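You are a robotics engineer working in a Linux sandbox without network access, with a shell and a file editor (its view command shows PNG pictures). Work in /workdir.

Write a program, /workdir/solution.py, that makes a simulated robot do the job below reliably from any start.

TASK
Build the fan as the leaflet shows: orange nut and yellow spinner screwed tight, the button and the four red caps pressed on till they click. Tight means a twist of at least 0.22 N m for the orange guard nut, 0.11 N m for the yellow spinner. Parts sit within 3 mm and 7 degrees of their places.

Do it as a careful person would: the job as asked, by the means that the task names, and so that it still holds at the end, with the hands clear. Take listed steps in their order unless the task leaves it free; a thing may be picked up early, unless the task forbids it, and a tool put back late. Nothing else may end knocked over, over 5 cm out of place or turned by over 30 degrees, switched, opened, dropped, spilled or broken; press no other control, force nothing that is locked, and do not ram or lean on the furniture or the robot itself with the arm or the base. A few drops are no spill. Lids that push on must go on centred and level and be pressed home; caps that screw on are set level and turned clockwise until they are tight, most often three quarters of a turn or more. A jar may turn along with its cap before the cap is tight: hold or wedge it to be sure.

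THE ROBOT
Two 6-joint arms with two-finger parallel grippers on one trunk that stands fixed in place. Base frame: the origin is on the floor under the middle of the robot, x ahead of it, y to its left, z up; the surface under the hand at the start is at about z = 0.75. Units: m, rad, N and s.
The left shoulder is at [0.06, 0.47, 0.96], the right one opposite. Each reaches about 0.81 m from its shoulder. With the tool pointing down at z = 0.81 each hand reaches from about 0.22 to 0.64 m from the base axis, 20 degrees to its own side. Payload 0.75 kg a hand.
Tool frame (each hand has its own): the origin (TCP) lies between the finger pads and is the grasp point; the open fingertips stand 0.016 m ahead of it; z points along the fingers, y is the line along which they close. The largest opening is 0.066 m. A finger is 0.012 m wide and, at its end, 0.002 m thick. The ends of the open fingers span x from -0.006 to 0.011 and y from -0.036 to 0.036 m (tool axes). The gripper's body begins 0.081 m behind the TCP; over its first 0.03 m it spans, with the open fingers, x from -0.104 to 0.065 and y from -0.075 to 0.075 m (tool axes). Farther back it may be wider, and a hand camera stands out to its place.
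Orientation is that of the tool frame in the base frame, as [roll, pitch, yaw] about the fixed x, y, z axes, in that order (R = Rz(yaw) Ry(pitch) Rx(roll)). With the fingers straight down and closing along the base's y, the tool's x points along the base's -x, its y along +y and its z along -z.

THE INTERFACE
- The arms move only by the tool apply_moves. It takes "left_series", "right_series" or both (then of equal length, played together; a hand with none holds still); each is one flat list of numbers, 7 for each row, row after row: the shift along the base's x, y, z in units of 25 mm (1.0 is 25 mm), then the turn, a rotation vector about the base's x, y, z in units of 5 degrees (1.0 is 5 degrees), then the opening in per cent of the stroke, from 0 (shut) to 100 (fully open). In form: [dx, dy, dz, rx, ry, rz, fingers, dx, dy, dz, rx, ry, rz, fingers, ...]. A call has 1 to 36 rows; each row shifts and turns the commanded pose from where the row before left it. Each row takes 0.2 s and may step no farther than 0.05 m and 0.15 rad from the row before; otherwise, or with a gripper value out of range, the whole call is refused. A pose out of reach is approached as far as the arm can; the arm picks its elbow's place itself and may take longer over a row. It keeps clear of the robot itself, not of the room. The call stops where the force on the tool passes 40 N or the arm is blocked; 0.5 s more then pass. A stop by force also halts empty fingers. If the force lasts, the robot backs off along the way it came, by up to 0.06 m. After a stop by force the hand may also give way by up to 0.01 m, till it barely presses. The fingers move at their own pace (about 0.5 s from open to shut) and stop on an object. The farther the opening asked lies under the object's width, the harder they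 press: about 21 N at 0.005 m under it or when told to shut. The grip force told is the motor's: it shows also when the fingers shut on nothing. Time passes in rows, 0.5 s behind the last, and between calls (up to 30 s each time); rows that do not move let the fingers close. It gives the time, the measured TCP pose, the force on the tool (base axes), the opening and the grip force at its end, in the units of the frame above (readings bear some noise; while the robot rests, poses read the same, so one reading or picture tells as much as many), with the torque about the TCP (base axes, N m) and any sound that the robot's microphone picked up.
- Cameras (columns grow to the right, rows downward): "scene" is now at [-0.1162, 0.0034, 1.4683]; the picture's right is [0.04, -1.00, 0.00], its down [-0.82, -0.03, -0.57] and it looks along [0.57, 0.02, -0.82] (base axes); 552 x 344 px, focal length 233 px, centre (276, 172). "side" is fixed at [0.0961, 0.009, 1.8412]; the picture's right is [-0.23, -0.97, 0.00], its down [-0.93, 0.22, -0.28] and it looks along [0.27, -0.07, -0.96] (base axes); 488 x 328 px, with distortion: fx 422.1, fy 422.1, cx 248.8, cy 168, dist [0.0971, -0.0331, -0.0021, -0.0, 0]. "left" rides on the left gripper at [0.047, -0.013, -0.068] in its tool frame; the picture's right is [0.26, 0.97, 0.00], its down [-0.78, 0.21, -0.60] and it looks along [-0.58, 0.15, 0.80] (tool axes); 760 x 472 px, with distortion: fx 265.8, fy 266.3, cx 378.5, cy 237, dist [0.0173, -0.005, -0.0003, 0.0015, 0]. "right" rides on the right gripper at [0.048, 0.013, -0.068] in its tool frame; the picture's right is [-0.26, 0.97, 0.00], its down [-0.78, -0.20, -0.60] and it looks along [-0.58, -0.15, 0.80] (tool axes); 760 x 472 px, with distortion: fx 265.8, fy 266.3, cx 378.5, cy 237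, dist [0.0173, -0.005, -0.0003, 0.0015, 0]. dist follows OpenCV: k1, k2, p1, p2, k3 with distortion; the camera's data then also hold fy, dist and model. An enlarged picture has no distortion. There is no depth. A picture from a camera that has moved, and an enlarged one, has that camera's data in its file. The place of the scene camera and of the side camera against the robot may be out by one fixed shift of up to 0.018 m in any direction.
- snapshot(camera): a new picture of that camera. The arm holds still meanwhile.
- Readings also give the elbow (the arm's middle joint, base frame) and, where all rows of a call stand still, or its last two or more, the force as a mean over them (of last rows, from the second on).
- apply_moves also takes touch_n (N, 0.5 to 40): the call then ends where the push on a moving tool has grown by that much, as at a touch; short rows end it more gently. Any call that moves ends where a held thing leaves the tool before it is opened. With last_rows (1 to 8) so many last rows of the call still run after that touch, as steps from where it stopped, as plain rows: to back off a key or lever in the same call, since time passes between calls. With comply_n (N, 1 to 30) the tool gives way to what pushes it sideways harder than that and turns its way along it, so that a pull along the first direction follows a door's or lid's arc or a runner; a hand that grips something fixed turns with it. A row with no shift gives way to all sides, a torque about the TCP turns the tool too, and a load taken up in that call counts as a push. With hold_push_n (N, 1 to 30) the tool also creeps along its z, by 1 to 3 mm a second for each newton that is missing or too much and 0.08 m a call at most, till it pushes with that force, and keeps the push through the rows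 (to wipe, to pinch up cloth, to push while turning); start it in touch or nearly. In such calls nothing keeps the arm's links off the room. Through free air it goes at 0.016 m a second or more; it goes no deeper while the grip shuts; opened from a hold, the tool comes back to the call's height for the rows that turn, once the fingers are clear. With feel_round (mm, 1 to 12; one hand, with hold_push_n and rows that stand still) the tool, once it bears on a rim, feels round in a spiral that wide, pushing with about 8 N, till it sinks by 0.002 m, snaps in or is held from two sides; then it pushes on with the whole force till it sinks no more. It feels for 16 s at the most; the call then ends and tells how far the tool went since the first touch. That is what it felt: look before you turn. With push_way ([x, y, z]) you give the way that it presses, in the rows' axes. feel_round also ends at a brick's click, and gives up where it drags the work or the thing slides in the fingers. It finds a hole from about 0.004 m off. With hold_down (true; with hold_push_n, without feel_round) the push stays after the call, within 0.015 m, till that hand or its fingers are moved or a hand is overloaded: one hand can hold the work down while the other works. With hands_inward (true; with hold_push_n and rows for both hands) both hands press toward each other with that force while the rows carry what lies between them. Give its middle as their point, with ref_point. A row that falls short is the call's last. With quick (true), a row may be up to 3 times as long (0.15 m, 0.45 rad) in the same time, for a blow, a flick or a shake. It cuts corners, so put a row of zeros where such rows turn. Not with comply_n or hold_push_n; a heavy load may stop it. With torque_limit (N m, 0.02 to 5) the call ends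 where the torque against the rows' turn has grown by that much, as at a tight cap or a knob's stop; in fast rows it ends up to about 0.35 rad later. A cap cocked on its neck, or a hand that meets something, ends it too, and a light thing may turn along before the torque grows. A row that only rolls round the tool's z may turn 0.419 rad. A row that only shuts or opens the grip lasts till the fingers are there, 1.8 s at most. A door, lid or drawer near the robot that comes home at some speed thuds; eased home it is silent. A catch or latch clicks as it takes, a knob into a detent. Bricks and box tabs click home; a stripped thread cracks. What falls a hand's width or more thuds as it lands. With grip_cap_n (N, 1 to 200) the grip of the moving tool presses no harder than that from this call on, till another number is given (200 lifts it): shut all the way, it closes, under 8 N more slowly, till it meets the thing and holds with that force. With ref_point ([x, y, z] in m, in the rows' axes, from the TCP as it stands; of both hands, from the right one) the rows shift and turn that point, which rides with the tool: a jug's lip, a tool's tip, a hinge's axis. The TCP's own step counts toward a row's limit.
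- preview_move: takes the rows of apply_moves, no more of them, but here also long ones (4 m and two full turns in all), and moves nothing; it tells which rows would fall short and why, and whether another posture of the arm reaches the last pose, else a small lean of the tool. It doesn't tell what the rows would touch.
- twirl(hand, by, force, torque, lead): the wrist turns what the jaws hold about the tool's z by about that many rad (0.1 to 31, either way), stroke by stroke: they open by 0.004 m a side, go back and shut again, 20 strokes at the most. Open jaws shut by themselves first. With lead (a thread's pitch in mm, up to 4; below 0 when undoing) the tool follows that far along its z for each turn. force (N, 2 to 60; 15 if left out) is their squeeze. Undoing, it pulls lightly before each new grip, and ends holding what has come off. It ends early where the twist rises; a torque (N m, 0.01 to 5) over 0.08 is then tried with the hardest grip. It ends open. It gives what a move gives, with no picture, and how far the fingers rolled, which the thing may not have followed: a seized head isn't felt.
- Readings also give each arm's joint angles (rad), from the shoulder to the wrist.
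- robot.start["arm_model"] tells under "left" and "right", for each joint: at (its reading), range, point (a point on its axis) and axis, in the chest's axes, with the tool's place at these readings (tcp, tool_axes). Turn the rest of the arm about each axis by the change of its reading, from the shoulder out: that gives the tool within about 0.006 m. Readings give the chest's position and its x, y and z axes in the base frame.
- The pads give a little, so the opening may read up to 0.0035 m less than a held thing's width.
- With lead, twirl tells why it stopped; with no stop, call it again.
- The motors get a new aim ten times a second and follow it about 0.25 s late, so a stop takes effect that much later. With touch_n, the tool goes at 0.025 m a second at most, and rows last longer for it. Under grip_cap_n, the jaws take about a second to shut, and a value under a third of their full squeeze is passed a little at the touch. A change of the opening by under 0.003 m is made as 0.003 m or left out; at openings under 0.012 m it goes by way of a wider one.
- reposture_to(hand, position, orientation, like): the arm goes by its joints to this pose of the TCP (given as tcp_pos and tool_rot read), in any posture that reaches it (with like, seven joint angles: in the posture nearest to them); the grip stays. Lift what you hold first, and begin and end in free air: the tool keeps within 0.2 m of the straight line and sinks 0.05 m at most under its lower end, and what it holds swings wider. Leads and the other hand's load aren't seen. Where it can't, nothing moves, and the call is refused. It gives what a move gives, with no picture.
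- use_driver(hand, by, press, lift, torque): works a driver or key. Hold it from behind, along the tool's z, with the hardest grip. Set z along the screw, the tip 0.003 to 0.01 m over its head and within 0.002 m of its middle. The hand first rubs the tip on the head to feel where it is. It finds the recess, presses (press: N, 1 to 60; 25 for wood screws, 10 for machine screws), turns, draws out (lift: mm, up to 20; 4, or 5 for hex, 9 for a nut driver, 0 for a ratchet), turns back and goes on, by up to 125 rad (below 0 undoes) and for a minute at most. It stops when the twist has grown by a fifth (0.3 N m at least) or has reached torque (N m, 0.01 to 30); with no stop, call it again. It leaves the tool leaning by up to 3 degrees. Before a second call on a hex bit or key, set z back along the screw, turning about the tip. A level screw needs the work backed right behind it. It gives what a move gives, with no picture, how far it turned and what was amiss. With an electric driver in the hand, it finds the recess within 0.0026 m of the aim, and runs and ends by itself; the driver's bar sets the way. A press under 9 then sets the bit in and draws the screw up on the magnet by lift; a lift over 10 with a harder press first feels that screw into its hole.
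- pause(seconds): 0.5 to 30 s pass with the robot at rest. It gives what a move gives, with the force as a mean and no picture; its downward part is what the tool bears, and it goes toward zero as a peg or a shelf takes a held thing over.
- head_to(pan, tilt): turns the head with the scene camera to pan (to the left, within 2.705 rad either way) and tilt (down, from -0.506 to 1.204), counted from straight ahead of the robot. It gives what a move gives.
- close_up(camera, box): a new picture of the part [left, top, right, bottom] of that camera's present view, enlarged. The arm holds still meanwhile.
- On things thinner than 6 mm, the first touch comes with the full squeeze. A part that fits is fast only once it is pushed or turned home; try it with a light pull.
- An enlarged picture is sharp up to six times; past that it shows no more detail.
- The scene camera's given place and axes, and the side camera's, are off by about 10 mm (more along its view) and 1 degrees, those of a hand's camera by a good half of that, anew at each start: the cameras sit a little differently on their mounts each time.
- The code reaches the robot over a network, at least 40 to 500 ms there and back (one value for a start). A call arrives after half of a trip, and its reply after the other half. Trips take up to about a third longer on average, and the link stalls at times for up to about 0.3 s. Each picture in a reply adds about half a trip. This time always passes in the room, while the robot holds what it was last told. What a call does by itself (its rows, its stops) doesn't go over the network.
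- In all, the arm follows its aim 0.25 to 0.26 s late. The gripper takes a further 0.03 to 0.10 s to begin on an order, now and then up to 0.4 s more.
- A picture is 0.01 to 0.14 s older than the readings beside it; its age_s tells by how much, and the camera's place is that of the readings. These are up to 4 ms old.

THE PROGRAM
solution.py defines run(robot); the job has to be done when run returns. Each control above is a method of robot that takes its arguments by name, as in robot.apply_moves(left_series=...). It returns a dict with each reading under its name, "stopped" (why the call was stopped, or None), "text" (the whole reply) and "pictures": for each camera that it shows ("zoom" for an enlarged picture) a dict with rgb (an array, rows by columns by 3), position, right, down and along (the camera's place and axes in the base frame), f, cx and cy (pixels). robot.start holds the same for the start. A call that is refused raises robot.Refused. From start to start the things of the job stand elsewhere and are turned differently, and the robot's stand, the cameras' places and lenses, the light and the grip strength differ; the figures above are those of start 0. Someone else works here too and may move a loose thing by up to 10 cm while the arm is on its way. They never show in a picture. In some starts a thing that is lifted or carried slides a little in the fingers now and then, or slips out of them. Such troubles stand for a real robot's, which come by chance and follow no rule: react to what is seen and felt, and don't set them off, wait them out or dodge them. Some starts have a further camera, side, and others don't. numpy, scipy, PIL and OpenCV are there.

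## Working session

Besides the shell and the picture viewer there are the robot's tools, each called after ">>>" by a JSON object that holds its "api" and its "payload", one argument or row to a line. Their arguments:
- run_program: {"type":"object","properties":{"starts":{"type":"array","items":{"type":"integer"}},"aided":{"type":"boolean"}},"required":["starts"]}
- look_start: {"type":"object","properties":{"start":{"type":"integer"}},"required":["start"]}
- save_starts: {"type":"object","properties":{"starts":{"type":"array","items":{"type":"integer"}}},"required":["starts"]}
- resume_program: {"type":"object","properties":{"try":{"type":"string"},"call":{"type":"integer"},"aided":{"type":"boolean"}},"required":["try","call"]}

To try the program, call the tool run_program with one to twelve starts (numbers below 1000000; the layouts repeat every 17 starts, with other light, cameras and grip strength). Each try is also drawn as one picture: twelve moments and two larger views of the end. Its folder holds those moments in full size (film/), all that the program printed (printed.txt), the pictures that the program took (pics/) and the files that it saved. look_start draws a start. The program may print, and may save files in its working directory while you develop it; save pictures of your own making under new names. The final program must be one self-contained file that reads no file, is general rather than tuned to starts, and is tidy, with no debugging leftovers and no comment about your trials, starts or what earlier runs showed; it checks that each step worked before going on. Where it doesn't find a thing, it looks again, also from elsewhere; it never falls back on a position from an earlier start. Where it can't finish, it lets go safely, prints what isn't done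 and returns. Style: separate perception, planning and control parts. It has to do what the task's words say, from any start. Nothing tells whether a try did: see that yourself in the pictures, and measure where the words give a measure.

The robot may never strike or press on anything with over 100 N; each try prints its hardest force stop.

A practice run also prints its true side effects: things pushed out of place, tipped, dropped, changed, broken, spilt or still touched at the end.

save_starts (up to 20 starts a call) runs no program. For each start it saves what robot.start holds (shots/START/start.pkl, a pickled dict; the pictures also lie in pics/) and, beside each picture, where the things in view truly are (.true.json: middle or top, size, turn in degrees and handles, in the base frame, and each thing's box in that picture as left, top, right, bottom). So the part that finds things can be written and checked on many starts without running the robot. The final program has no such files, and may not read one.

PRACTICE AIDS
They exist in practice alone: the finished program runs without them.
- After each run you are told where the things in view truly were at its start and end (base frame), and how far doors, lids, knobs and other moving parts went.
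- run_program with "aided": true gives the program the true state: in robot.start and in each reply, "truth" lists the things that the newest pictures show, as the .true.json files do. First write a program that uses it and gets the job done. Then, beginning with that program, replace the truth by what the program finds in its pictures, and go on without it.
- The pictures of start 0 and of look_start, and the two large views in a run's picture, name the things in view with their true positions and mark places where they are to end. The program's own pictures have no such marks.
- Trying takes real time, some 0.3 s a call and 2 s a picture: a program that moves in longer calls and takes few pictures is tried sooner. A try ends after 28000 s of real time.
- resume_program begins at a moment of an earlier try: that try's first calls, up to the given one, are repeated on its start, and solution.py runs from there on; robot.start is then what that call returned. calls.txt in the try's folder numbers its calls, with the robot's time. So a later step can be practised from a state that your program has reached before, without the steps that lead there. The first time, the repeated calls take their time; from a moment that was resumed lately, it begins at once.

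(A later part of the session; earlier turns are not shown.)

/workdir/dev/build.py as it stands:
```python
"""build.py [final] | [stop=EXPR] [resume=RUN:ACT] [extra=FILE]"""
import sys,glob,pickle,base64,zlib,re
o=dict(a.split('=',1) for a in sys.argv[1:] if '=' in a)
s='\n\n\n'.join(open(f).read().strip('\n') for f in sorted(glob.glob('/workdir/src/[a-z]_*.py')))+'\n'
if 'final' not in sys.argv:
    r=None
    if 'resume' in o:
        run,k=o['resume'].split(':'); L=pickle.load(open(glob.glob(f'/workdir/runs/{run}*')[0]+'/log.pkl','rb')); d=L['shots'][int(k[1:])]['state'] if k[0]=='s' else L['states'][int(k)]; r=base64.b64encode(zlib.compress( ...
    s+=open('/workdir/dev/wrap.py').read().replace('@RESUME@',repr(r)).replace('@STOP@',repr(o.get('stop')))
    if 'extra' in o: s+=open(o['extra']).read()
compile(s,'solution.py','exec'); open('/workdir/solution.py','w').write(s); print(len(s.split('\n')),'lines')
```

```bash
cd /workdir; cp solution.py tmp/solution_082.py; ls runs/082_start107 runs/082_start107/film; head -c 1500 runs/082_start107/calls.txt; echo; grep -n -i "click\|snap" runs/082_start107/calls.txt | cut -c1-200 | head
```

```text
runs/082_start107:
calls.txt
film
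film.png
pics
printed.txt
solution.py

runs/082_start107/film:
00_0s.png
01_19s.png
02_88s.png
03_127s.png
04_216s.png
05_349s.png
06_455s.png
07_711s.png
08_831s.png
09_975s.png
10_1209s.png
11_1412s.png
1 0.8 s reposture_to
2 5.3 s apply_moves
3 6.1 s reposture_to
4 9.9 s apply_moves
5 11.3 s head_to
6 11.5 s snapshot
7 11.7 s snapshot
8 11.9 s snapshot
9 12.1 s close_up
10 12.3 s close_up
11 12.6 s close_up
12 19.1 s apply_moves
13 19.2 s snapshot
14 19.5 s snapshot
15 23.9 s apply_moves
16 24.1 s snapshot
17 31.4 s apply_moves
18 31.6 s snapshot
19 35.6 s apply_moves
20 35.8 s snapshot
21 39.1 s apply_moves
22 39.2 s snapshot
23 44.6 s apply_moves
24 44.7 s snapshot
25 48.4 s apply_moves
26 48.5 s snapshot
27 56.8 s apply_moves
28 58.7 s apply_moves
29 58.8 s snapshot
30 62.4 s apply_moves
31 62.5 s snapshot
32 64.1 s apply_moves
33 64.2 s snapshot
34 64.5 s close_up
35 70.5 s apply_moves
36 76.2 s apply_moves
37 76.3 s snapshot
38 76.5 s snapshot
39 80.8 s apply_moves
40 81.0 s snapshot
41 88.5 s apply_moves
42 88.6 s snapshot
43 92.8 s apply_moves
44 92.9 s snapshot
45 96.3 s apply_moves
46 96.4 s snapshot
47 100.5 s apply_moves
48 100.7 s snapshot
49 104.4 s apply_moves
50 104.5 s snapshot
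51 112.8 s apply_moves
52 114.4 s apply_moves
53 114.5 s snapshot
54 118.2 s apply_moves
55 118.3 s snapshot
56 119.9 s apply_moves
57 120.0 s snapshot
58 120.3 s close_up
59 126.9 s apply_moves
60 127.0 s snapshot
61 127.2 s close_up
62 127.4 s close_up
63 127.6 s close_up
64 162.1 s apply_moves
65 162.2 s snapshot
66 162.4 s close_up
67 163.6 s apply_moves
68 164.7 s apply_moves
69 165.5 s apply_moves
70 166.4 s apply_moves
71 167.2 s apply_moves
72 168.0 s apply_moves
73 169.2 s ap
6:6 11.5 s snapshot
7:7 11.7 s snapshot
8:8 11.9 s snapshot
13:13 19.2 s snapshot
14:14 19.5 s snapshot
16:16 24.1 s snapshot
18:18 31.6 s snapshot
20:20 35.8 s snapshot
22:22 39.2 s snapshot
24:24 44.7 s snapshot
```

View /workdir/runs/082_start109/film.png

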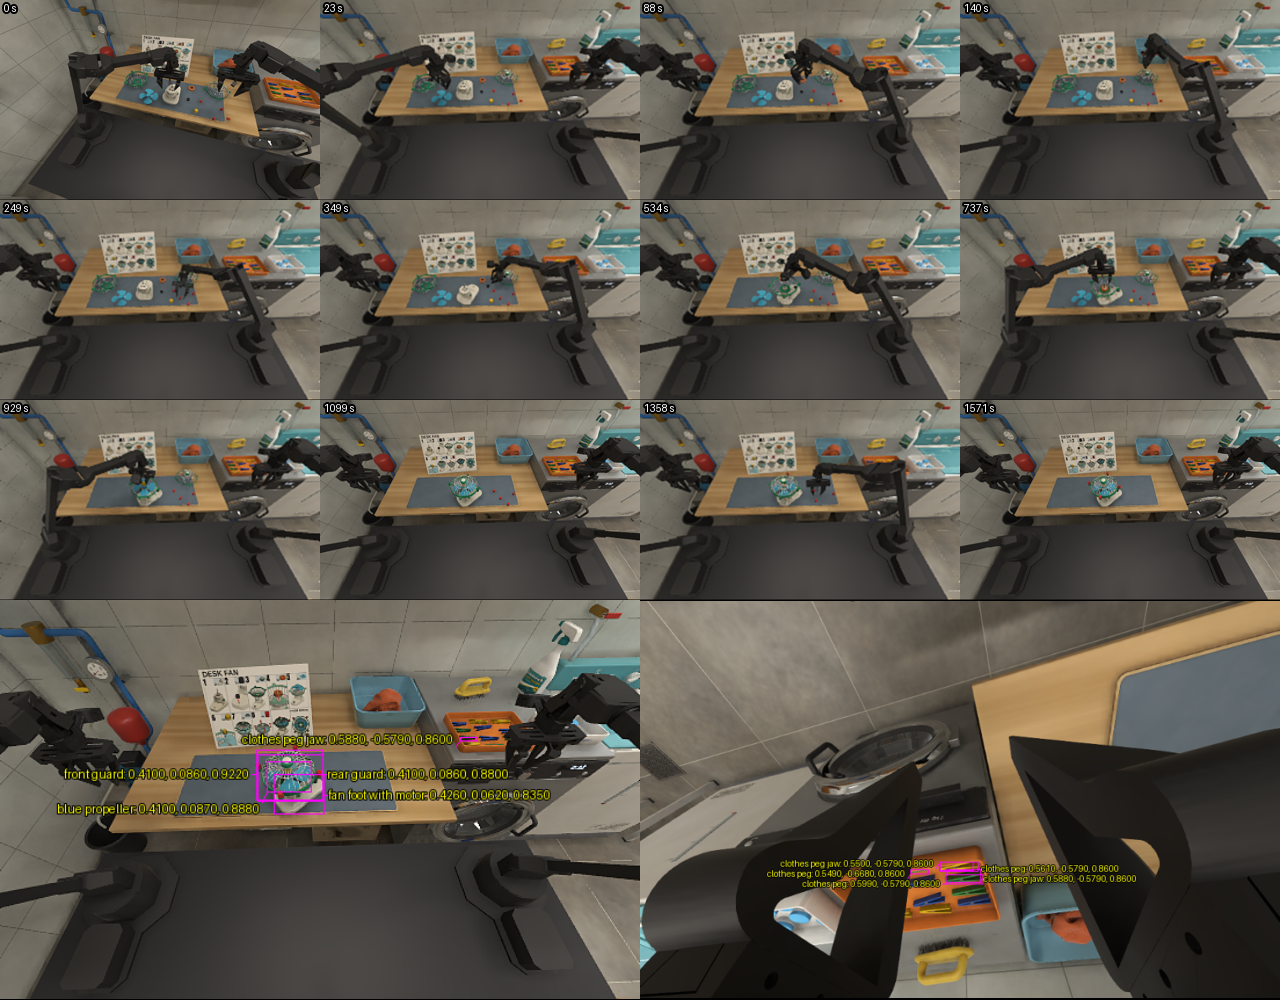

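```bash
cd /workdir && cat > tmp/ends.py <<'E'
import sys,glob,os,cv2,numpy as np
ims=[]
for d in sorted(glob.glob(f'/workdir/runs/{sys.argv[1]}_*')):
    fs=sorted([f for f in glob.glob(d+'/pics/*.png') if 'zoom' not in f],key=lambda f:int(os.path.basename(f).split('_')[0]))
    im=cv2.resize(cv2.imread(fs[-1]),(475,295),interpolation=cv2.INTER_AREA); cv2.putText(im,d.split('start')[-1],(5,20),0,.7,(0,255,255),2); ims.append(im)
while len(ims)%3: ims.append(ims[0]*0)
cv2.imwrite('/workdir/tmp/m.png',np.vstack([np.hstack(ims[k:k+3]) for k in range(0,len(ims),3)]))
E
python tmp/ends.py 082; ls runs/082_start107/pics | tail -4; du -sh runs; df -h /workdir | tail -1
```

```text
997_right.json
997_right.png
998_zoom.json
998_zoom.png
13G	runs
/dev/vda        252G   15G   67G  19% /
```

View /workdir/tmp/m.png

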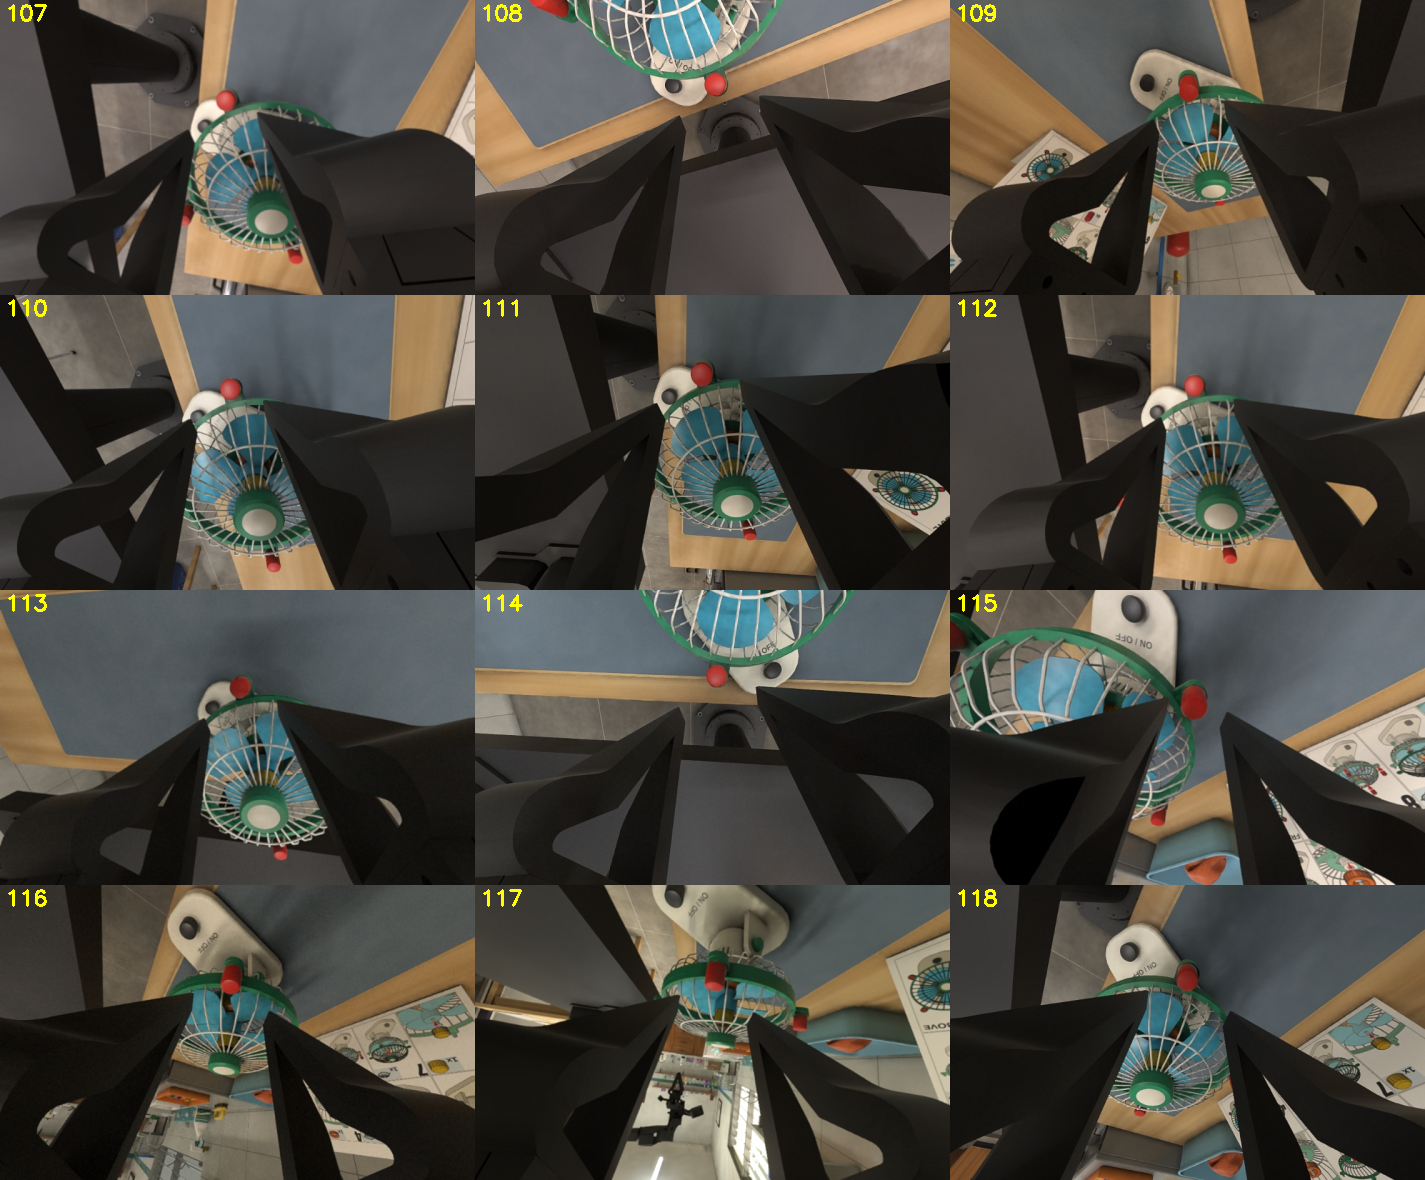

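```bash
cd /workdir && cp -r src tmp/src_082 && python dev/build.py 'stop=D.setbacks>=8 or len(D.states)>60'
```

```text
3184 lines
```

>>> {"api": "run_program", "payload": {
  "starts": [119,120,121,122,123,124,125,126,127,128,129,130],
  "aided": true
}}

```text
start 119: the program ran to its end; ended at 1048 s after 724 calls; force stops 0; side effects: none; picture: runs/083_start119/film.png
truly, at the start (base frame, m): fan foot with motor middle [0.523, -0.029, 0.835], turned -69.0 degrees; rear guard middle [0.5, 0.31, 0.785], turned -90.0 degrees; blue propeller middle [0.37, 0.165, 0.771], turned -90.0 degrees; front guard middle [0.471, -0.379, 0.785], turned -17.0 degrees; black push button middle [0.455, -0.199, 0.766], turned 150.0 degrees; orange guard nut middle [0.57, -0.19, 0.764], turned 85.0 degrees; yellow spinner middle [0.291, -0.168, 0.768], turned 87.0 degrees; red guard cap middle [0.275, -0.148, 0.758], turned 86.0 degrees; red guard cap middle [0.311, -0.371, 0.766], turned 111.0 degrees; red guard cap middle [0.39, -0.234, 0.766], turned 35.0 degrees; red guard cap middle [0.314, -0.29, 0.766], turned 68.0 degrees; fan parts board middle [0.445, 0.01, 0.754], turned -90.0 degrees; clothes peg jaw middle [0.5, -0.679, 0.86], turned to -0.0 degrees (shut 0.0, open 18.0); clothes peg middle [0.511, -0.679, 0.86], turned -89.0 degrees; clothes peg jaw middle [0.538, -0.679, 0.86], turned to -0.0 degrees (shut 0.0, open 18.0); clothes peg middle [0.549, -0.679, 0.86], turned -92.0 degrees
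truly, at the end (base frame, m): fan foot with motor middle [0.336, -0.018, 0.835], turned -119.0 degrees; rear guard middle [0.361, -0.033, 0.879], turned -119.0 degrees; blue propeller middle [0.361, -0.032, 0.888], turned -32.0 degrees; front guard middle [0.361, -0.033, 0.922], turned -29.0 degrees; black push button middle [0.275, 0.015, 0.786], turned -23.0 degrees; orange guard nut middle [0.361, -0.033, 0.862], turned 106.0 degrees; yellow spinner middle [0.36, -0.032, 0.913], turned 49.0 degrees; red guard cap middle [0.275, -0.145, 0.758], turned 88.0 degrees; red guard cap middle [0.456, -0.006, 0.908], turned 26.0 degrees; red guard cap middle [0.266, -0.06, 0.906], turned 65.0 degrees; red guard cap middle [0.388, -0.128, 0.908], turned 139.0 degrees; clothes peg jaw middle [0.5, -0.679, 0.86], turned to -0.0 degrees (shut 0.0, open 18.0); clothes peg middle [0.511, -0.679, 0.86], turned -89.0 degrees; clothes peg jaw middle [0.538, -0.679, 0.86], turned to -0.0 degrees (shut 0.0, open 18.0); clothes peg middle [0.549, -0.679, 0.86], turned -92.0 degrees; clothes peg middle [0.499, -0.768, 0.86], turned -85.0 degrees
truly, parts that move: clothes peg jaw turns from 0 (shut) to 18 (open) degrees: -0 at the start, -0 to -0 on the way, -0 at the end; clothes peg jaw turns from 0 (shut) to 18 (open) degrees: -0 at the start, -0 to -0 on the way, -0 at the end; clothes peg jaw turns from 0 (shut) to 18 (open) degrees: -0 at the start, -0 to -0 on the way, -0 at the end; tumble dryer water tank slides from 0 (shut) to 200 (open) mm: 0 at the start, 0 to 0 on the way, 0 at the end; clothes peg jaw turns from 0 (shut) to 18 (open) degrees: -0 at the start, -0 to -0 on the way, -0 at the end
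599 Setback: the fan is not where it was.
699 Setback: no way is found to fit the cap.
704 Setback: no way is found to fit the cap.
708 Setback: no way is found to fit the cap.
712 Setback: no way is found to fit the cap.
716 Setback: no way is found to fit the cap.
720 Setback: no way is found to fit the cap.
724 Setback: no way is found to fit the cap.
halted
calls 724 cpu 312 wall 1666

start 120: the program ran to its end; ended at 1301 s after 853 calls; force stops 0; side effects: none; picture: runs/083_start120/film.png
truly, at the start (base frame, m): fan foot with motor middle [0.571, 0.133, 0.835], turned 93.0 degrees; rear guard middle [0.55, 0.46, 0.785], turned -90.0 degrees; blue propeller middle [0.42, 0.315, 0.771], turned -90.0 degrees; front guard middle [0.55, -0.14, 0.785], turned -90.0 degrees; black push button middle [0.343, 0.2, 0.766], turned 128.0 degrees; orange guard nut middle [0.585, 0.018, 0.764], turned 38.0 degrees; yellow spinner middle [0.343, -0.16, 0.768], turned -38.0 degrees; red guard cap middle [0.319, -0.048, 0.758], turned 94.0 degrees; red guard cap middle [0.474, -0.284, 0.759], turned 68.0 degrees; red guard cap middle [0.378, -0.098, 0.766], turned -32.0 degrees; red guard cap middle [0.418, -0.171, 0.766], turned -108.0 degrees; fan parts board middle [0.495, 0.16, 0.754], turned -90.0 degrees
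truly, at the end (base frame, m): fan foot with motor middle [0.44, 0.134, 0.835], turned 105.0 degrees; rear guard middle [0.412, 0.128, 0.88], turned -165.0 degrees; blue propeller middle [0.411, 0.127, 0.888], turned -133.0 degrees; front guard middle [0.412, 0.128, 0.922], turned -165.0 degrees; black push button middle [0.508, 0.154, 0.788], turned 132.0 degrees; orange guard nut middle [0.411, 0.128, 0.862], turned 25.0 degrees; yellow spinner middle [0.411, 0.128, 0.913], turned -41.0 degrees; red guard cap middle [0.498, 0.079, 0.908], turned -116.0 degrees; red guard cap middle [0.362, 0.042, 0.908], turned 27.0 degrees; red guard cap middle [0.461, 0.214, 0.908], turned -80.0 degrees; red guard cap middle [0.326, 0.178, 0.908], turned 5.0 degrees; clothes peg jaw middle [0.55, -0.529, 0.86], turned to -0.0 degrees (shut 0.0, open 18.0); clothes peg middle [0.561, -0.529, 0.86], turned -89.0 degrees; clothes peg middle [0.549, -0.618, 0.86], turned -85.0 degrees; clothes peg jaw middle [0.588, -0.529, 0.86], turned to -0.0 degrees (shut 0.0, open 18.0); clothes peg middle [0.599, -0.529, 0.86], turned -92.0 degrees
truly, parts that move: clothes peg jaw turns from 0 (shut) to 18 (open) degrees: -0 at the start, -0 to -0 on the way, -0 at the end; clothes peg jaw turns from 0 (shut) to 18 (open) degrees: -0 at the start, -0 to -0 on the way, -0 at the end; clothes peg jaw turns from 0 (shut) to 18 (open) degrees: -0 at the start, -0 to -0 on the way, -0 at the end; clothes peg jaw turns from 0 (shut) to 18 (open) degrees: -0 at the start, -0 to -0 on the way, -0 at the end; clothes peg jaw turns from 0 (shut) to 18 (open) degrees: -0 at the start, -0 to -0 on the way, -0 at the end; tumble dryer water tank slides from 0 (shut) to 200 (open) mm: 0 at the start,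 0 to 0 on the way, 0 at the end
853 The fan is built.
calls 853 cpu 245 wall 1626

start 121: the program ran to its end; ended at 1648 s after 942 calls; force stops 0; side effects: none; picture: runs/083_start121/film.png
truly, at the start (base frame, m): fan foot with motor middle [0.505, 0.162, 0.835], turned -90.0 degrees; rear guard middle [0.55, 0.46, 0.785], turned -90.0 degrees; blue propeller middle [0.42, 0.315, 0.771], turned -90.0 degrees; front guard middle [0.573, -0.183, 0.785], turned 72.0 degrees; black push button middle [0.328, -0.122, 0.762], turned -11.0 degrees; orange guard nut middle [0.554, -0.015, 0.764], turned 88.0 degrees; yellow spinner middle [0.451, -0.019, 0.768], turned 38.0 degrees; red guard cap middle [0.368, 0.051, 0.766], turned 97.0 degrees; red guard cap middle [0.354, -0.255, 0.759], turned -13.0 degrees; red guard cap middle [0.422, -0.144, 0.766], turned 178.0 degrees; red guard cap middle [0.428, -0.237, 0.766], turned -65.0 degrees; fan parts board middle [0.495, 0.16, 0.754], turned -90.0 degrees
truly, at the end (base frame, m): fan foot with motor middle [0.381, -0.055, 0.835], turned -67.0 degrees; rear guard middle [0.408, -0.045, 0.879], turned 114.0 degrees; blue propeller middle [0.408, -0.046, 0.888], turned 94.0 degrees; front guard middle [0.407, -0.046, 0.922], turned 114.0 degrees; black push button middle [0.317, -0.084, 0.786], turned -174.0 degrees; orange guard nut middle [0.408, -0.045, 0.862], turned -121.0 degrees; yellow spinner middle [0.407, -0.045, 0.913], turned 12.0 degrees; red guard cap middle [0.443, 0.047, 0.908], turned 59.0 degrees; red guard cap middle [0.5, -0.081, 0.908], turned 175.0 degrees; red guard cap middle [0.315, -0.01, 0.906], turned 46.0 degrees; red guard cap middle [0.372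, -0.138, 0.906], turned -8.0 degrees; clothes peg jaw middle [0.55, -0.529, 0.86], turned to -0.0 degrees (shut 0.0, open 18.0); clothes peg middle [0.561, -0.529, 0.86], turned -89.0 degrees; clothes peg middle [0.549, -0.618, 0.86], turned -85.0 degrees; clothes peg jaw middle [0.589, -0.529, 0.86], turned to -0.0 degrees (shut 0.0, open 18.0); clothes peg middle [0.599, -0.529, 0.86], turned -92.0 degrees
truly, parts that move: tumble dryer water tank slides from 0 (shut) to 200 (open) mm: 0 at the start, 0 to 0 on the way, 0 at the end; clothes peg jaw turns from 0 (shut) to 18 (open) degrees: -0 at the start, -0 to -0 on the way, -0 at the end; clothes peg jaw turns from 0 (shut) to 18 (open) degrees: -0 at the start, -0 to -0 on the way, -0 at the end; clothes peg jaw turns from 0 (shut) to 18 (open) degrees: -0 at the start, -0 to -0 on the way, -0 at the end; clothes peg jaw turns from 0 (shut) to 18 (open) degrees: -0 at the start, -0 to -0 on the way, -0 at the end; clothes peg jaw turns from 0 (shut) to 18 (open) degrees: -0 at the start, -0 to -0 on the way, -0 at the end; clothes peg jaw turns from 0 (shut) to 18 (open) degrees: -0 at the start, -0 to -0 on the way, -0 at the end
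277 Setback: the fan is not where it was.
626 Setback: the fingers shut to 31 mm on the spinner.
661 Setback: the fingers shut to 30 mm on the spinner.
942 The fan is built.
calls 942 cpu 184 wall 1824

start 122: the program ran to its end; ended at 1087 s after 806 calls; force stops 0; side effects: none; picture: runs/083_start122/film.png
truly, at the start (base frame, m): fan foot with motor middle [0.504, 0.065, 0.835], turned -90.0 degrees; rear guard middle [0.548, 0.363, 0.785], turned -90.0 degrees; blue propeller middle [0.418, 0.218, 0.771], turned -90.0 degrees; front guard middle [0.572, -0.278, 0.785], turned 94.0 degrees; black push button middle [0.355, 0.096, 0.766], turned -53.0 degrees; orange guard nut middle [0.626, -0.086, 0.764], turned -125.0 degrees; yellow spinner middle [0.375, -0.058, 0.768], turned -64.0 degrees; red guard cap middle [0.329, -0.35, 0.759], turned -158.0 degrees; red guard cap middle [0.355, -0.191, 0.766], turned -153.0 degrees; red guard cap middle [0.441, -0.319, 0.766], turned 178.0 degrees; red guard cap middle [0.398, -0.313, 0.766], turned 8.0 degrees; fan parts board middle [0.494, 0.063, 0.754], turned -90.0 degrees
truly, at the end (base frame, m): fan foot with motor middle [0.359, -0.026, 0.835], turned -141.0 degrees; rear guard middle [0.376, -0.049, 0.879], turned 129.0 degrees; blue propeller middle [0.376, -0.049, 0.888], turned -50.0 degrees; front guard middle [0.376, -0.048, 0.922], turned 39.0 degrees; black push button middle [0.313, 0.027, 0.786], turned 140.0 degrees; orange guard nut middle [0.376, -0.049, 0.862], turned 160.0 degrees; yellow spinner middle [0.376, -0.049, 0.913], turned 11.0 degrees; red guard cap middle [0.474, -0.059, 0.908], turned 2.0 degrees; red guard cap middle [0.386, 0.05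, 0.906], turned 154.0 degrees; red guard cap middle [0.277, -0.038, 0.906], turned 157.0 degrees; red guard cap middle [0.365, -0.147, 0.908], turned 62.0 degrees; clothes peg jaw middle [0.55, -0.629, 0.86], turned to -0.0 degrees (shut 0.0, open 18.0); clothes peg middle [0.561, -0.629, 0.86], turned -89.0 degrees; clothes peg jaw middle [0.588, -0.629, 0.86], turned to -0.0 degrees (shut 0.0, open 18.0); clothes peg middle [0.599, -0.629, 0.86], turned -92.0 degrees; clothes peg jaw middle [0.582, -0.715, 0.86], turned to -0.0 degrees (shut 0.0, open 18.0)
truly, parts that move: clothes peg jaw turns from 0 (shut) to 18 (open) degrees: -0 at the start, -0 to -0 on the way, -0 at the end; clothes peg jaw turns from 0 (shut) to 18 (open) degrees: -0 at the start, -0 to -0 on the way, -0 at the end; clothes peg jaw turns from 0 (shut) to 18 (open) degrees: -0 at the start, -0 to -0 on the way, -0 at the end; clothes peg jaw turns from 0 (shut) to 18 (open) degrees: -0 at the start, -0 to -0 on the way, -0 at the end; clothes peg jaw turns from 0 (shut) to 18 (open) degrees: -0 at the start, -0 to -0 on the way, -0 at the end; clothes peg jaw turns from 0 (shut) to 18 (open) degrees: -0 at the start, -0 to -0 on the way, -0 at the end; tumble dryer water tank slides from 0 (shut) to 200 (open) mm: 0 at the start, 0 to 0 on the way, 0 at the end
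806 The fan is built.
calls 806 cpu 245 wall 1665

start 123: the program ran to its end; ended at 1078 s after 769 calls; force stops 0; side effects: none; picture: runs/083_start123/film.png
truly, at the start (base frame, m): fan foot with motor middle [0.537, 0.087, 0.835], turned 96.0 degrees; rear guard middle [0.496, 0.5, 0.785], turned -175.0 degrees; blue propeller middle [0.37, 0.265, 0.771], turned -90.0 degrees; front guard middle [0.51, -0.21, 0.785], turned 144.0 degrees; black push button middle [0.282, -0.082, 0.763], turned 0.0 degrees; orange guard nut middle [0.543, -0.03, 0.764], turned -18.0 degrees; yellow spinner middle [0.306, 0.034, 0.768], turned 176.0 degrees; red guard cap middle [0.359, 0.158, 0.766], turned -150.0 degrees; red guard cap middle [0.306, -0.304, 0.758], turned -12.0 degrees; red guard cap middle [0.324, -0.145, 0.766], turned -147.0 degrees; red guard cap middle [0.35, -0.323, 0.759], turned -161.0 degrees; fan parts board middle [0.445, 0.11, 0.754], turned -90.0 degrees
truly, at the end (base frame, m): fan foot with motor middle [0.396, 0.053, 0.835], turned 36.0 degrees; rear guard middle [0.379, 0.077, 0.88], turned 126.0 degrees; blue propeller middle [0.38, 0.077, 0.888], turned -143.0 degrees; front guard middle [0.379, 0.076, 0.922], turned -144.0 degrees; black push button middle [0.438, -0.003, 0.788], turned -108.0 degrees; orange guard nut middle [0.379, 0.077, 0.862], turned -37.0 degrees; yellow spinner middle [0.379, 0.077, 0.913], turned -179.0 degrees; red guard cap middle [0.477, 0.062, 0.908], turned -95.0 degrees; red guard cap middle [0.364, -0.021, 0.908], turned -131.0 degrees; red guard cap middle [0.394, 0.175, 0.908], turned 174.0 degrees; red guard cap middle [0.281, 0.092, 0.908], turned 16.0 degrees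; clothes peg jaw middle [0.5, -0.579, 0.86], turned to -0.0 degrees (shut 0.0, open 18.0); clothes peg middle [0.511, -0.579, 0.86], turned -89.0 degrees; clothes peg jaw middle [0.538, -0.579, 0.86], turned to -0.0 degrees (shut 0.0, open 18.0); clothes peg middle [0.499, -0.668, 0.86], turned -85.0 degrees; clothes peg middle [0.549, -0.579, 0.86], turned -92.0 degrees
truly, parts that move: clothes peg jaw turns from 0 (shut) to 18 (open) degrees: -0 at the start, -0 to -0 on the way, -0 at the end; clothes peg jaw turns from 0 (shut) to 18 (open) degrees: -0 at the start, -0 to -0 on the way, -0 at the end; clothes peg jaw turns from 0 (shut) to 18 (open) degrees: -0 at the start, -0 to -0 on the way, -0 at the end; clothes peg jaw turns from 0 (shut) to 18 (open) degrees: -0 at the start, -0 to -0 on the way, -0 at the end; clothes peg jaw turns from 0 (shut) to 18 (open) degrees: -0 at the start, -0 to -0 on the way, -0 at the end; tumble dryer water tank slides from 0 (shut) to 200 (open) mm: 0 at the start, 0 to 0 on the way, 0 at the end; clothes peg jaw turns from 0 (shut) to 18 (open) degrees: -0 at the start, -0 to -0 on the way, -0 at the end
769 The fan is built.
calls 769 cpu 211 wall 1604

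start 124: the program ran to its end; ended at 1629 s after 1049 calls; force stops 0; side effects: none; picture: runs/083_start124/film.png
truly, at the start (base frame, m): fan foot with motor middle [0.53, 0.046, 0.835], turned -88.0 degrees; rear guard middle [0.6, 0.36, 0.785], turned -90.0 degrees; blue propeller middle [0.47, 0.215, 0.771], turned -90.0 degrees; front guard middle [0.6, -0.24, 0.785], turned -90.0 degrees; black push button middle [0.412, -0.086, 0.766], turned 163.0 degrees; orange guard nut middle [0.67, -0.108, 0.764], turned 105.0 degrees; yellow spinner middle [0.572, -0.115, 0.768], turned -73.0 degrees; red guard cap middle [0.396, -0.299, 0.766], turned 127.0 degrees; red guard cap middle [0.439, -0.306, 0.766], turned 59.0 degrees; red guard cap middle [0.486, -0.261, 0.766], turned -147.0 degrees; red guard cap middle [0.474, -0.204, 0.766], turned 80.0 degrees; fan parts board middle [0.545, 0.06, 0.754], turned -90.0 degrees
truly, at the end (base frame, m): fan foot with motor middle [0.416, -0.05, 0.834], turned -111.0 degrees; rear guard middle [0.442, -0.062, 0.879], turned -112.0 degrees; blue propeller middle [0.442, -0.062, 0.888], turned -167.0 degrees; front guard middle [0.441, -0.062, 0.922], turned -22.0 degrees; black push button middle [0.35, -0.027, 0.786], turned 72.0 degrees; orange guard nut middle [0.442, -0.062, 0.862], turned -31.0 degrees; yellow spinner middle [0.442, -0.062, 0.913], turned 30.0 degrees; red guard cap middle [0.532, -0.023, 0.909], turned -49.0 degrees; red guard cap middle [0.48, -0.153, 0.909], turned 157.0 degrees; red guard cap middle [0.35, -0.101, 0.906], turned -141.0 degrees; red guard cap middle [0.402, 0.029, 0.906], turned 28.0 degrees; clothes peg middle [0.611, -0.629, 0.86],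 turned -89.0 degrees; clothes peg jaw middle [0.639, -0.629, 0.86], turned to -0.0 degrees (shut 0.0, open 18.0); clothes peg middle [0.649, -0.629, 0.86], turned -92.0 degrees; clothes peg jaw middle [0.632, -0.715, 0.86], turned to -0.0 degrees (shut 0.0, open 18.0)
truly, parts that move: clothes peg jaw turns from 0 (shut) to 18 (open) degrees: -0 at the start, -0 to -0 on the way, -0 at the end; clothes peg jaw turns from 0 (shut) to 18 (open) degrees: -0 at the start, -0 to -0 on the way, -0 at the end; clothes peg jaw turns from 0 (shut) to 18 (open) degrees: -0 at the start, -0 to -0 on the way, -0 at the end; clothes peg jaw turns from 0 (shut) to 18 (open) degrees: -0 at the start, -0 to -0 on the way, -0 at the end; tumble dryer water tank slides from 0 (shut) to 200 (open) mm: 0 at the start, 0 to 0 on the way, 0 at the end; clothes peg jaw turns from 0 (shut) to 18 (open) degrees: -0 at the start, -0 to -0 on the way, -0 at the end; clothes peg jaw turns from 0 (shut) to 18 (open) degrees: -0 at the start, -0 to -0 on the way, -0 at the end
313 Setback: the rear guard is not on its seat.
553 Setback: the left arm stopped: out of reach.
644 Setback: the propeller does not go onto its seat.
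1049 The fan is built.
calls 1049 cpu 134 wall 1600

start 125: the program ran to its end; ended at 1095 s after 710 calls; force stops 0; side effects: none; picture: runs/083_start125/film.png
truly, at the start (base frame, m): fan foot with motor middle [0.456, -0.039, 0.835], turned -90.0 degrees; rear guard middle [0.544, 0.177, 0.785], turned 1.0 degrees; blue propeller middle [0.37, 0.115, 0.771], turned -90.0 degrees; front guard middle [0.473, -0.449, 0.785], turned -76.0 degrees; black push button middle [0.296, -0.074, 0.766], turned 90.0 degrees; orange guard nut middle [0.515, -0.185, 0.764], turned -90.0 degrees; yellow spinner middle [0.3, -0.12, 0.768], turned 161.0 degrees; red guard cap middle [0.302, -0.23, 0.766], turned -113.0 degrees; red guard cap middle [0.424, -0.306, 0.766], turned -49.0 degrees; red guard cap middle [0.306, -0.434, 0.766], turned 41.0 degrees; red guard cap middle [0.315, -0.476, 0.759], turned -70.0 degrees; fan parts board middle [0.445, -0.04, 0.754], turned -90.0 degrees
truly, at the end (base frame, m): fan foot with motor middle [0.335, -0.047, 0.835], turned -117.0 degrees; rear guard middle [0.36, -0.062, 0.879], turned -117.0 degrees; blue propeller middle [0.36, -0.061, 0.888], turned -48.0 degrees; front guard middle [0.36, -0.061, 0.922], turned -27.0 degrees; black push button middle [0.272, -0.016, 0.786], turned 121.0 degrees; orange guard nut middle [0.36, -0.062, 0.862], turned -57.0 degrees; yellow spinner middle [0.359, -0.061, 0.913], turned 115.0 degrees; red guard cap middle [0.329, 0.033, 0.906], turned -165.0 degrees; red guard cap middle [0.265, -0.092, 0.906], turned -48.0 degrees; red guard cap middle [0.389, -0.156, 0.908], turned -27.0 degrees; red guard cap middle [0.453, -0.031, 0.908], turned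 128.0 degrees; clothes peg jaw middle [0.5, -0.729, 0.86], turned to -0.0 degrees (shut 0.0, open 18.0); clothes peg middle [0.511, -0.729, 0.86], turned -89.0 degrees; clothes peg jaw middle [0.539, -0.729, 0.86], turned to -0.0 degrees (shut 0.0, open 18.0); clothes peg middle [0.549, -0.729, 0.86], turned -92.0 degrees; clothes peg jaw middle [0.583, -0.729, 0.86], turned to -0.0 degrees (shut 0.0, open 18.0)
truly, parts that move: clothes peg jaw turns from 0 (shut) to 18 (open) degrees: -0 at the start, -0 to -0 on the way, -0 at the end; clothes peg jaw turns from 0 (shut) to 18 (open) degrees: -0 at the start, -0 to -0 on the way, -0 at the end; clothes peg jaw turns from 0 (shut) to 18 (open) degrees: -0 at the start, -0 to -0 on the way, -0 at the end; tumble dryer water tank slides from 0 (shut) to 200 (open) mm: 0 at the start, 0 to 0 on the way, 0 at the end
710 The fan is built.
calls 710 cpu 126 wall 1303

start 126: the program ran to its end; ended at 1233 s after 836 calls; force stops 0; side effects: none; picture: runs/083_start126/film.png
truly, at the start (base frame, m): fan foot with motor middle [0.486, 0.095, 0.835], turned 82.0 degrees; rear guard middle [0.55, 0.41, 0.785], turned -90.0 degrees; blue propeller middle [0.42, 0.265, 0.771], turned -90.0 degrees; front guard middle [0.621, -0.241, 0.784], turned -127.0 degrees; black push button middle [0.466, -0.029, 0.766], turned -123.0 degrees; orange guard nut middle [0.586, -0.041, 0.764], turned -114.0 degrees; yellow spinner middle [0.378, -0.093, 0.768], turned 105.0 degrees; red guard cap middle [0.346, -0.211, 0.766], turned -108.0 degrees; red guard cap middle [0.376, -0.31, 0.758], turned -5.0 degrees; red guard cap middle [0.47, -0.122, 0.766], turned -161.0 degrees; red guard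 cap middle [0.437, -0.265, 0.766], turned 79.0 degrees; fan parts board middle [0.495, 0.11, 0.754], turned -90.0 degrees
truly, at the end (base frame, m): fan foot with motor middle [0.428, 0.061, 0.835], turned 16.0 degrees; rear guard middle [0.421, 0.089, 0.88], turned -164.0 degrees; blue propeller middle [0.42, 0.089, 0.888], turned 128.0 degrees; front guard middle [0.42, 0.09, 0.922], turned -164.0 degrees; black push button middle [0.449, -0.006, 0.788], turned -157.0 degrees; orange guard nut middle [0.42, 0.09, 0.862], turned -134.0 degrees; yellow spinner middle [0.42, 0.09, 0.913], turned 27.0 degrees; red guard cap middle [0.508, 0.041, 0.908], turned 159.0 degrees; red guard cap middle [0.469, 0.176, 0.908], turned -173.0 degrees; red guard cap middle [0.334, 0.137, 0.908], turned 173.0 degrees; red guard cap middle [0.373, 0.003, 0.908], turned -176.0 degrees; clothes peg jaw middle [0.55, -0.579, 0.86], turned to -0.0 degrees (shut 0.0, open 18.0); clothes peg middle [0.561, -0.579, 0.86], turned -89.0 degrees; clothes peg jaw middle [0.588, -0.579, 0.86], turned to -0.0 degrees (shut 0.0, open 18.0); clothes peg middle [0.599, -0.579, 0.86], turned -92.0 degrees; clothes peg jaw middle [0.582, -0.665, 0.86], turned to -0.0 degrees (shut 0.0, open 18.0)
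truly, parts that move: clothes peg jaw turns from 0 (shut) to 18 (open) degrees: -0 at the start, -0 to -0 on the way, -0 at the end; clothes peg jaw turns from 0 (shut) to 18 (open) degrees: -0 at the start, -0 to -0 on the way, -0 at the end; clothes peg jaw turns from 0 (shut) to 18 (open) degrees: -0 at the start, -0 to -0 on the way, -0 at the end; clothes peg jaw turns from 0 (shut) to 18 (open) degrees: -0 at the start, -0 to -0 on the way, -0 at the end; clothes peg jaw turns from 0 (shut) to 18 (open) degrees: -0 at the start, -0 to -0 on the way, -0 at the end; clothes peg jaw turns from 0 (shut) to 18 (open) degrees: -0 at the start, -0 to -0 on the way, -0 at the end; tumble dryer water tank slides from 0 (shut) to 200 (open) mm: 0 at the start, 0 to 0 on the way, 0 at the end; clothes peg jaw turns from 0 (shut) to 18 (open) degrees: -0 at the start, -0 to -0 on the way, -0 at the end
396 Setback: the left hand finds no free way.
836 The fan is built.
calls 836 cpu 508 wall 1968

start 127: the program ran to its end; ended at 1245 s after 811 calls; force stops 0; side effects: none; picture: runs/083_start127/film.png
truly, at the start (base frame, m): fan foot with motor middle [0.556, 0.011, 0.835], turned -90.0 degrees; rear guard middle [0.599, 0.362, 0.785], turned 86.0 degrees; blue propeller middle [0.47, 0.165, 0.771], turned -90.0 degrees; front guard middle [0.636, -0.346, 0.785], turned 18.0 degrees; black push button middle [0.497, -0.133, 0.766], turned 62.0 degrees; orange guard nut middle [0.615, -0.135, 0.764], turned -90.0 degrees; yellow spinner middle [0.431, -0.159, 0.768], turned 33.0 degrees; red guard cap middle [0.563, -0.173, 0.766], turned 160.0 degrees; red guard cap middle [0.409, -0.264, 0.766], turned -123.0 degrees; red guard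 cap middle [0.401, -0.23, 0.766], turned -170.0 degrees; red guard cap middle [0.464, -0.384, 0.766], turned 78.0 degrees; fan parts board middle [0.545, 0.01, 0.754], turned -90.0 degrees
truly, at the end (base frame, m): fan foot with motor middle [0.434, -0.067, 0.835], turned -134.0 degrees; rear guard middle [0.455, -0.087, 0.88], turned 46.0 degrees; blue propeller middle [0.455, -0.088, 0.888], turned -27.0 degrees; front guard middle [0.456, -0.087, 0.922], turned 46.0 degrees; black push button middle [0.383, -0.019, 0.788], turned -12.0 degrees; orange guard nut middle [0.455, -0.088, 0.862], turned 104.0 degrees; yellow spinner middle [0.455, -0.088, 0.913], turned -17.0 degrees; red guard cap middle [0.457, -0.186, 0.908], turned -51.0 degrees; red guard cap middle [0.554, -0.085, 0.908], turned 134.0 degrees; red guard cap middle [0.453, 0.012, 0.908], turned 164.0 degrees; red guard cap middle [0.356, -0.089, 0.908], turned 73.0 degrees; clothes peg middle [0.611, -0.679, 0.86], turned -89.0 degrees; clothes peg jaw middle [0.638, -0.679, 0.86], turned to -0.0 degrees (shut 0.0, open 18.0)
truly, parts that move: tumble dryer water tank slides from 0 (shut) to 200 (open) mm: 0 at the start, 0 to 0 on the way, 0 at the end; clothes peg jaw turns from 0 (shut) to 18 (open) degrees: -0 at the start, -0 to -0 on the way, -0 at the end; clothes peg jaw turns from 0 (shut) to 18 (open) degrees: -0 at the start, -0 to -0 on the way, -0 at the end; clothes peg jaw turns from 0 (shut) to 18 (open) degrees: -0 at the start, -0 to -0 on the way, -0 at the end
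136 Setback: the spinner is not where it was.
250 Setback: the fan is not where it was.
811 The fan is built.
calls 811 cpu 122 wall 1353

start 128: the program ran to its end; ended at 1053 s after 684 calls; force stops 0; side effects: none; picture: runs/083_start128/film.png
truly, at the start (base frame, m): fan foot with motor middle [0.456, -0.039, 0.835], turned -90.0 degrees; rear guard middle [0.5, 0.26, 0.785], turned -90.0 degrees; blue propeller middle [0.37, 0.115, 0.771], turned -90.0 degrees; front guard middle [0.564, -0.386, 0.785], turned 29.0 degrees; black push button middle [0.292, -0.006, 0.766], turned -169.0 degrees; orange guard nut middle [0.586, -0.182, 0.764], turned 124.0 degrees; yellow spinner middle [0.294, -0.114, 0.768], turned -51.0 degrees; red guard cap middle [0.295, -0.411, 0.766], turned 100.0 degrees; red guard cap middle [0.38, -0.399, 0.766], turned 116.0 degrees; red guard cap middle [0.395, -0.482, 0.759], turned -45.0 degrees; red guard cap middle [0.339, -0.426, 0.766], turned -139.0 degrees; fan parts board middle [0.445, -0.04, 0.754], turned -90.0 degrees
truly, at the end (base frame, m): fan foot with motor middle [0.363, -0.078, 0.835], turned -110.0 degrees; rear guard middle [0.391, -0.089, 0.88], turned 160.0 degrees; blue propeller middle [0.39, -0.089, 0.888], turned 28.0 degrees; front guard middle [0.39, -0.089, 0.922], turned 70.0 degrees; black push button middle [0.296, -0.055, 0.788], turned -129.0 degrees; orange guard nut middle [0.39, -0.089, 0.862], turned -19.0 degrees; yellow spinner middle [0.39, -0.089, 0.913], turned -75.0 degrees; red guard cap middle [0.349, 0.001, 0.908], turned 15.0 degrees; red guard cap middle [0.432, -0.179, 0.908], turned -143.0 degrees; red guard cap middle [0.301, -0.131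, 0.908], turned -15.0 degrees; red guard cap middle [0.48, -0.047, 0.908], turned 46.0 degrees; clothes peg jaw middle [0.5, -0.729, 0.86], turned to -0.0 degrees (shut 0.0, open 18.0); clothes peg middle [0.511, -0.729, 0.86], turned -89.0 degrees; clothes peg jaw middle [0.538, -0.729, 0.86], turned to -0.0 degrees (shut 0.0, open 18.0); clothes peg middle [0.549, -0.729, 0.86], turned -92.0 degrees; clothes peg jaw middle [0.583, -0.73, 0.86], turned to -0.0 degrees (shut 0.0, open 18.0)
truly, parts that move: clothes peg jaw turns from 0 (shut) to 18 (open) degrees: -0 at the start, -0 to -0 on the way, -0 at the end; clothes peg jaw turns from 0 (shut) to 18 (open) degrees: -0 at the start, -0 to -0 on the way, -0 at the end; clothes peg jaw turns from 0 (shut) to 18 (open) degrees: -0 at the start, -0 to -0 on the way, -0 at the end; clothes peg jaw turns from 0 (shut) to 18 (open) degrees: -0 at the start, -0 to -0 on the way, -0 at the end; clothes peg jaw turns from 0 (shut) to 18 (open) degrees: -0 at the start, -0 to -0 on the way, -0 at the end; tumble dryer water tank slides from 0 (shut) to 200 (open) mm: 0 at the start, 0 to 0 on the way, 0 at the end
684 The fan is built.
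calls 684 cpu 120 wall 1262

start 129: the program ran to its end; ended at 1183 s after 828 calls; force stops 0; side effects: none; picture: runs/083_start129/film.png
truly, at the start (base frame, m): fan foot with motor middle [0.506, 0.111, 0.835], turned -90.0 degrees; rear guard middle [0.55, 0.41, 0.785], turned -90.0 degrees; blue propeller middle [0.373, 0.34, 0.771], turned 178.0 degrees; front guard middle [0.609, -0.223, 0.785], turned -73.0 degrees; black push button middle [0.343, 0.067, 0.766], turned -127.0 degrees; orange guard nut middle [0.595, -0.046, 0.764], turned -45.0 degrees; yellow spinner middle [0.342, -0.088, 0.768], turned -134.0 degrees; red guard cap middle [0.443, -0.089, 0.766], turned -66.0 degrees; red guard cap middle [0.366, -0.184, 0.766], turned 38.0 degrees; red guard cap middle [0.418, -0.182, 0.766], turned -7.0 degrees; red guard cap middle [0.41, -0.282, 0.766], turned 75.0 degrees; fan parts board middle [0.495, 0.11, 0.754], turned -90.0 degrees
truly, at the end (base frame, m): fan foot with motor middle [0.387, -0.03, 0.835], turned -117.0 degrees; rear guard middle [0.412, -0.044, 0.879], turned -118.0 degrees; blue propeller middle [0.413, -0.044, 0.888], turned -103.0 degrees; front guard middle [0.412, -0.043, 0.922], turned -28.0 degrees; black push button middle [0.325, 0.001, 0.786], turned 150.0 degrees; orange guard nut middle [0.412, -0.045, 0.862], turned -19.0 degrees; yellow spinner middle [0.412, -0.044, 0.913], turned -131.0 degrees; red guard cap middle [0.382, 0.05, 0.906], turned -154.0 degrees; red guard cap middle [0.442, -0.138, 0.908], turned 115.0 degrees; red guard cap middle [0.318, -0.074, 0.906], turned -94.0 degrees; red guard cap middle [0.506, -0.014, 0.908], turned -117.0 degrees; clothes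 peg jaw middle [0.55, -0.579, 0.86], turned to -0.0 degrees (shut 0.0, open 18.0); clothes peg middle [0.561, -0.579, 0.86], turned -89.0 degrees; clothes peg jaw middle [0.588, -0.579, 0.86], turned to -0.0 degrees (shut 0.0, open 18.0); clothes peg middle [0.599, -0.579, 0.86], turned -92.0 degrees; clothes peg jaw middle [0.582, -0.665, 0.86], turned to -0.0 degrees (shut 0.0, open 18.0)
truly, parts that move: clothes peg jaw turns from 0 (shut) to 18 (open) degrees: -0 at the start, -0 to -0 on the way, -0 at the end; clothes peg jaw turns from 0 (shut) to 18 (open) degrees: -0 at the start, -0 to -0 on the way, -0 at the end; clothes peg jaw turns from 0 (shut) to 18 (open) degrees: -0 at the start, -0 to -0 on the way, -0 at the end; tumble dryer water tank slides from 0 (shut) to 200 (open) mm: 0 at the start, 0 to 0 on the way, 0 at the end; clothes peg jaw turns from 0 (shut) to 18 (open) degrees: -0 at the start, -0 to -0 on the way, -0 at the end; clothes peg jaw turns from 0 (shut) to 18 (open) degrees: -0 at the start, -0 to -0 on the way, -0 at the end; clothes peg jaw turns from 0 (shut) to 18 (open) degrees: -0 at the start, -0 to -0 on the way, -0 at the end
828 The fan is built.
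calls 828 cpu 319 wall 1788

start 130: the program ran to its end; ended at 1241 s after 804 calls; force stops 0; side effects: none; picture: runs/083_start130/film.png
truly, at the start (base frame, m): fan foot with motor middle [0.527, 0.018, 0.835], turned 179.0 degrees; rear guard middle [0.5, 0.31, 0.785], turned -90.0 degrees; blue propeller middle [0.37, 0.165, 0.771], turned -90.0 degrees; front guard middle [0.554, -0.361, 0.784], turned 114.0 degrees; black push button middle [0.281, -0.171, 0.763], turned 16.0 degrees; orange guard nut middle [0.517, -0.181, 0.764], turned -88.0 degrees; yellow spinner middle [0.292, -0.013, 0.768], turned -148.0 degrees; red guard cap middle [0.377, -0.054, 0.766], turned 64.0 degrees; red guard cap middle [0.305, -0.223, 0.766], turned -11.0 degrees; red guard cap middle [0.395, -0.236, 0.766], turned -117.0 degrees; red guard cap middle [0.301, -0.316, 0.766], turned -54.0 degrees; fan parts board middle [0.445, 0.01, 0.754], turned -90.0 degrees
truly, at the end (base frame, m): fan foot with motor middle [0.345, -0.037, 0.835], turned -141.0 degrees; rear guard middle [0.362, -0.061, 0.88], turned -51.0 degrees; blue propeller middle [0.362, -0.061, 0.888], turned -30.0 degrees; front guard middle [0.362, -0.061, 0.922], turned 128.0 degrees; black push button middle [0.3, 0.017, 0.788], turned -166.0 degrees; orange guard nut middle [0.362, -0.061, 0.862], turned -89.0 degrees; yellow spinner middle [0.362, -0.061, 0.913], turned 164.0 degrees; red guard cap middle [0.264, -0.05, 0.908], turned 20.0 degrees; red guard cap middle [0.373, 0.037, 0.908], turned -2.0 degrees; red guard cap middle [0.46, -0.072, 0.908], turned 115.0 degrees; red guard cap middle [0.351, -0.16, 0.908], turned 0.0 degrees; clothes peg jaw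 middle [0.5, -0.679, 0.86], turned to -0.0 degrees (shut 0.0, open 18.0); clothes peg middle [0.511, -0.679, 0.86], turned -89.0 degrees; clothes peg jaw middle [0.538, -0.679, 0.86], turned to -0.0 degrees (shut 0.0, open 18.0); clothes peg middle [0.549, -0.679, 0.86], turned -92.0 degrees; clothes peg middle [0.499, -0.768, 0.86], turned -85.0 degrees
truly, parts that move: clothes peg jaw turns from 0 (shut) to 18 (open) degrees: -0 at the start, -0 to -0 on the way, -0 at the end; clothes peg jaw turns from 0 (shut) to 18 (open) degrees: -0 at the start, -0 to -0 on the way, -0 at the end; clothes peg jaw turns from 0 (shut) to 18 (open) degrees: -0 at the start, -0 to -0 on the way, -0 at the end; clothes peg jaw turns from 0 (shut) to 18 (open) degrees: -0 at the start, -0 to -0 on the way, -0 at the end
150 Setback: the fan has slipped out of the fingers.
804 The fan is built.
calls 804 cpu 149 wall 1404
```

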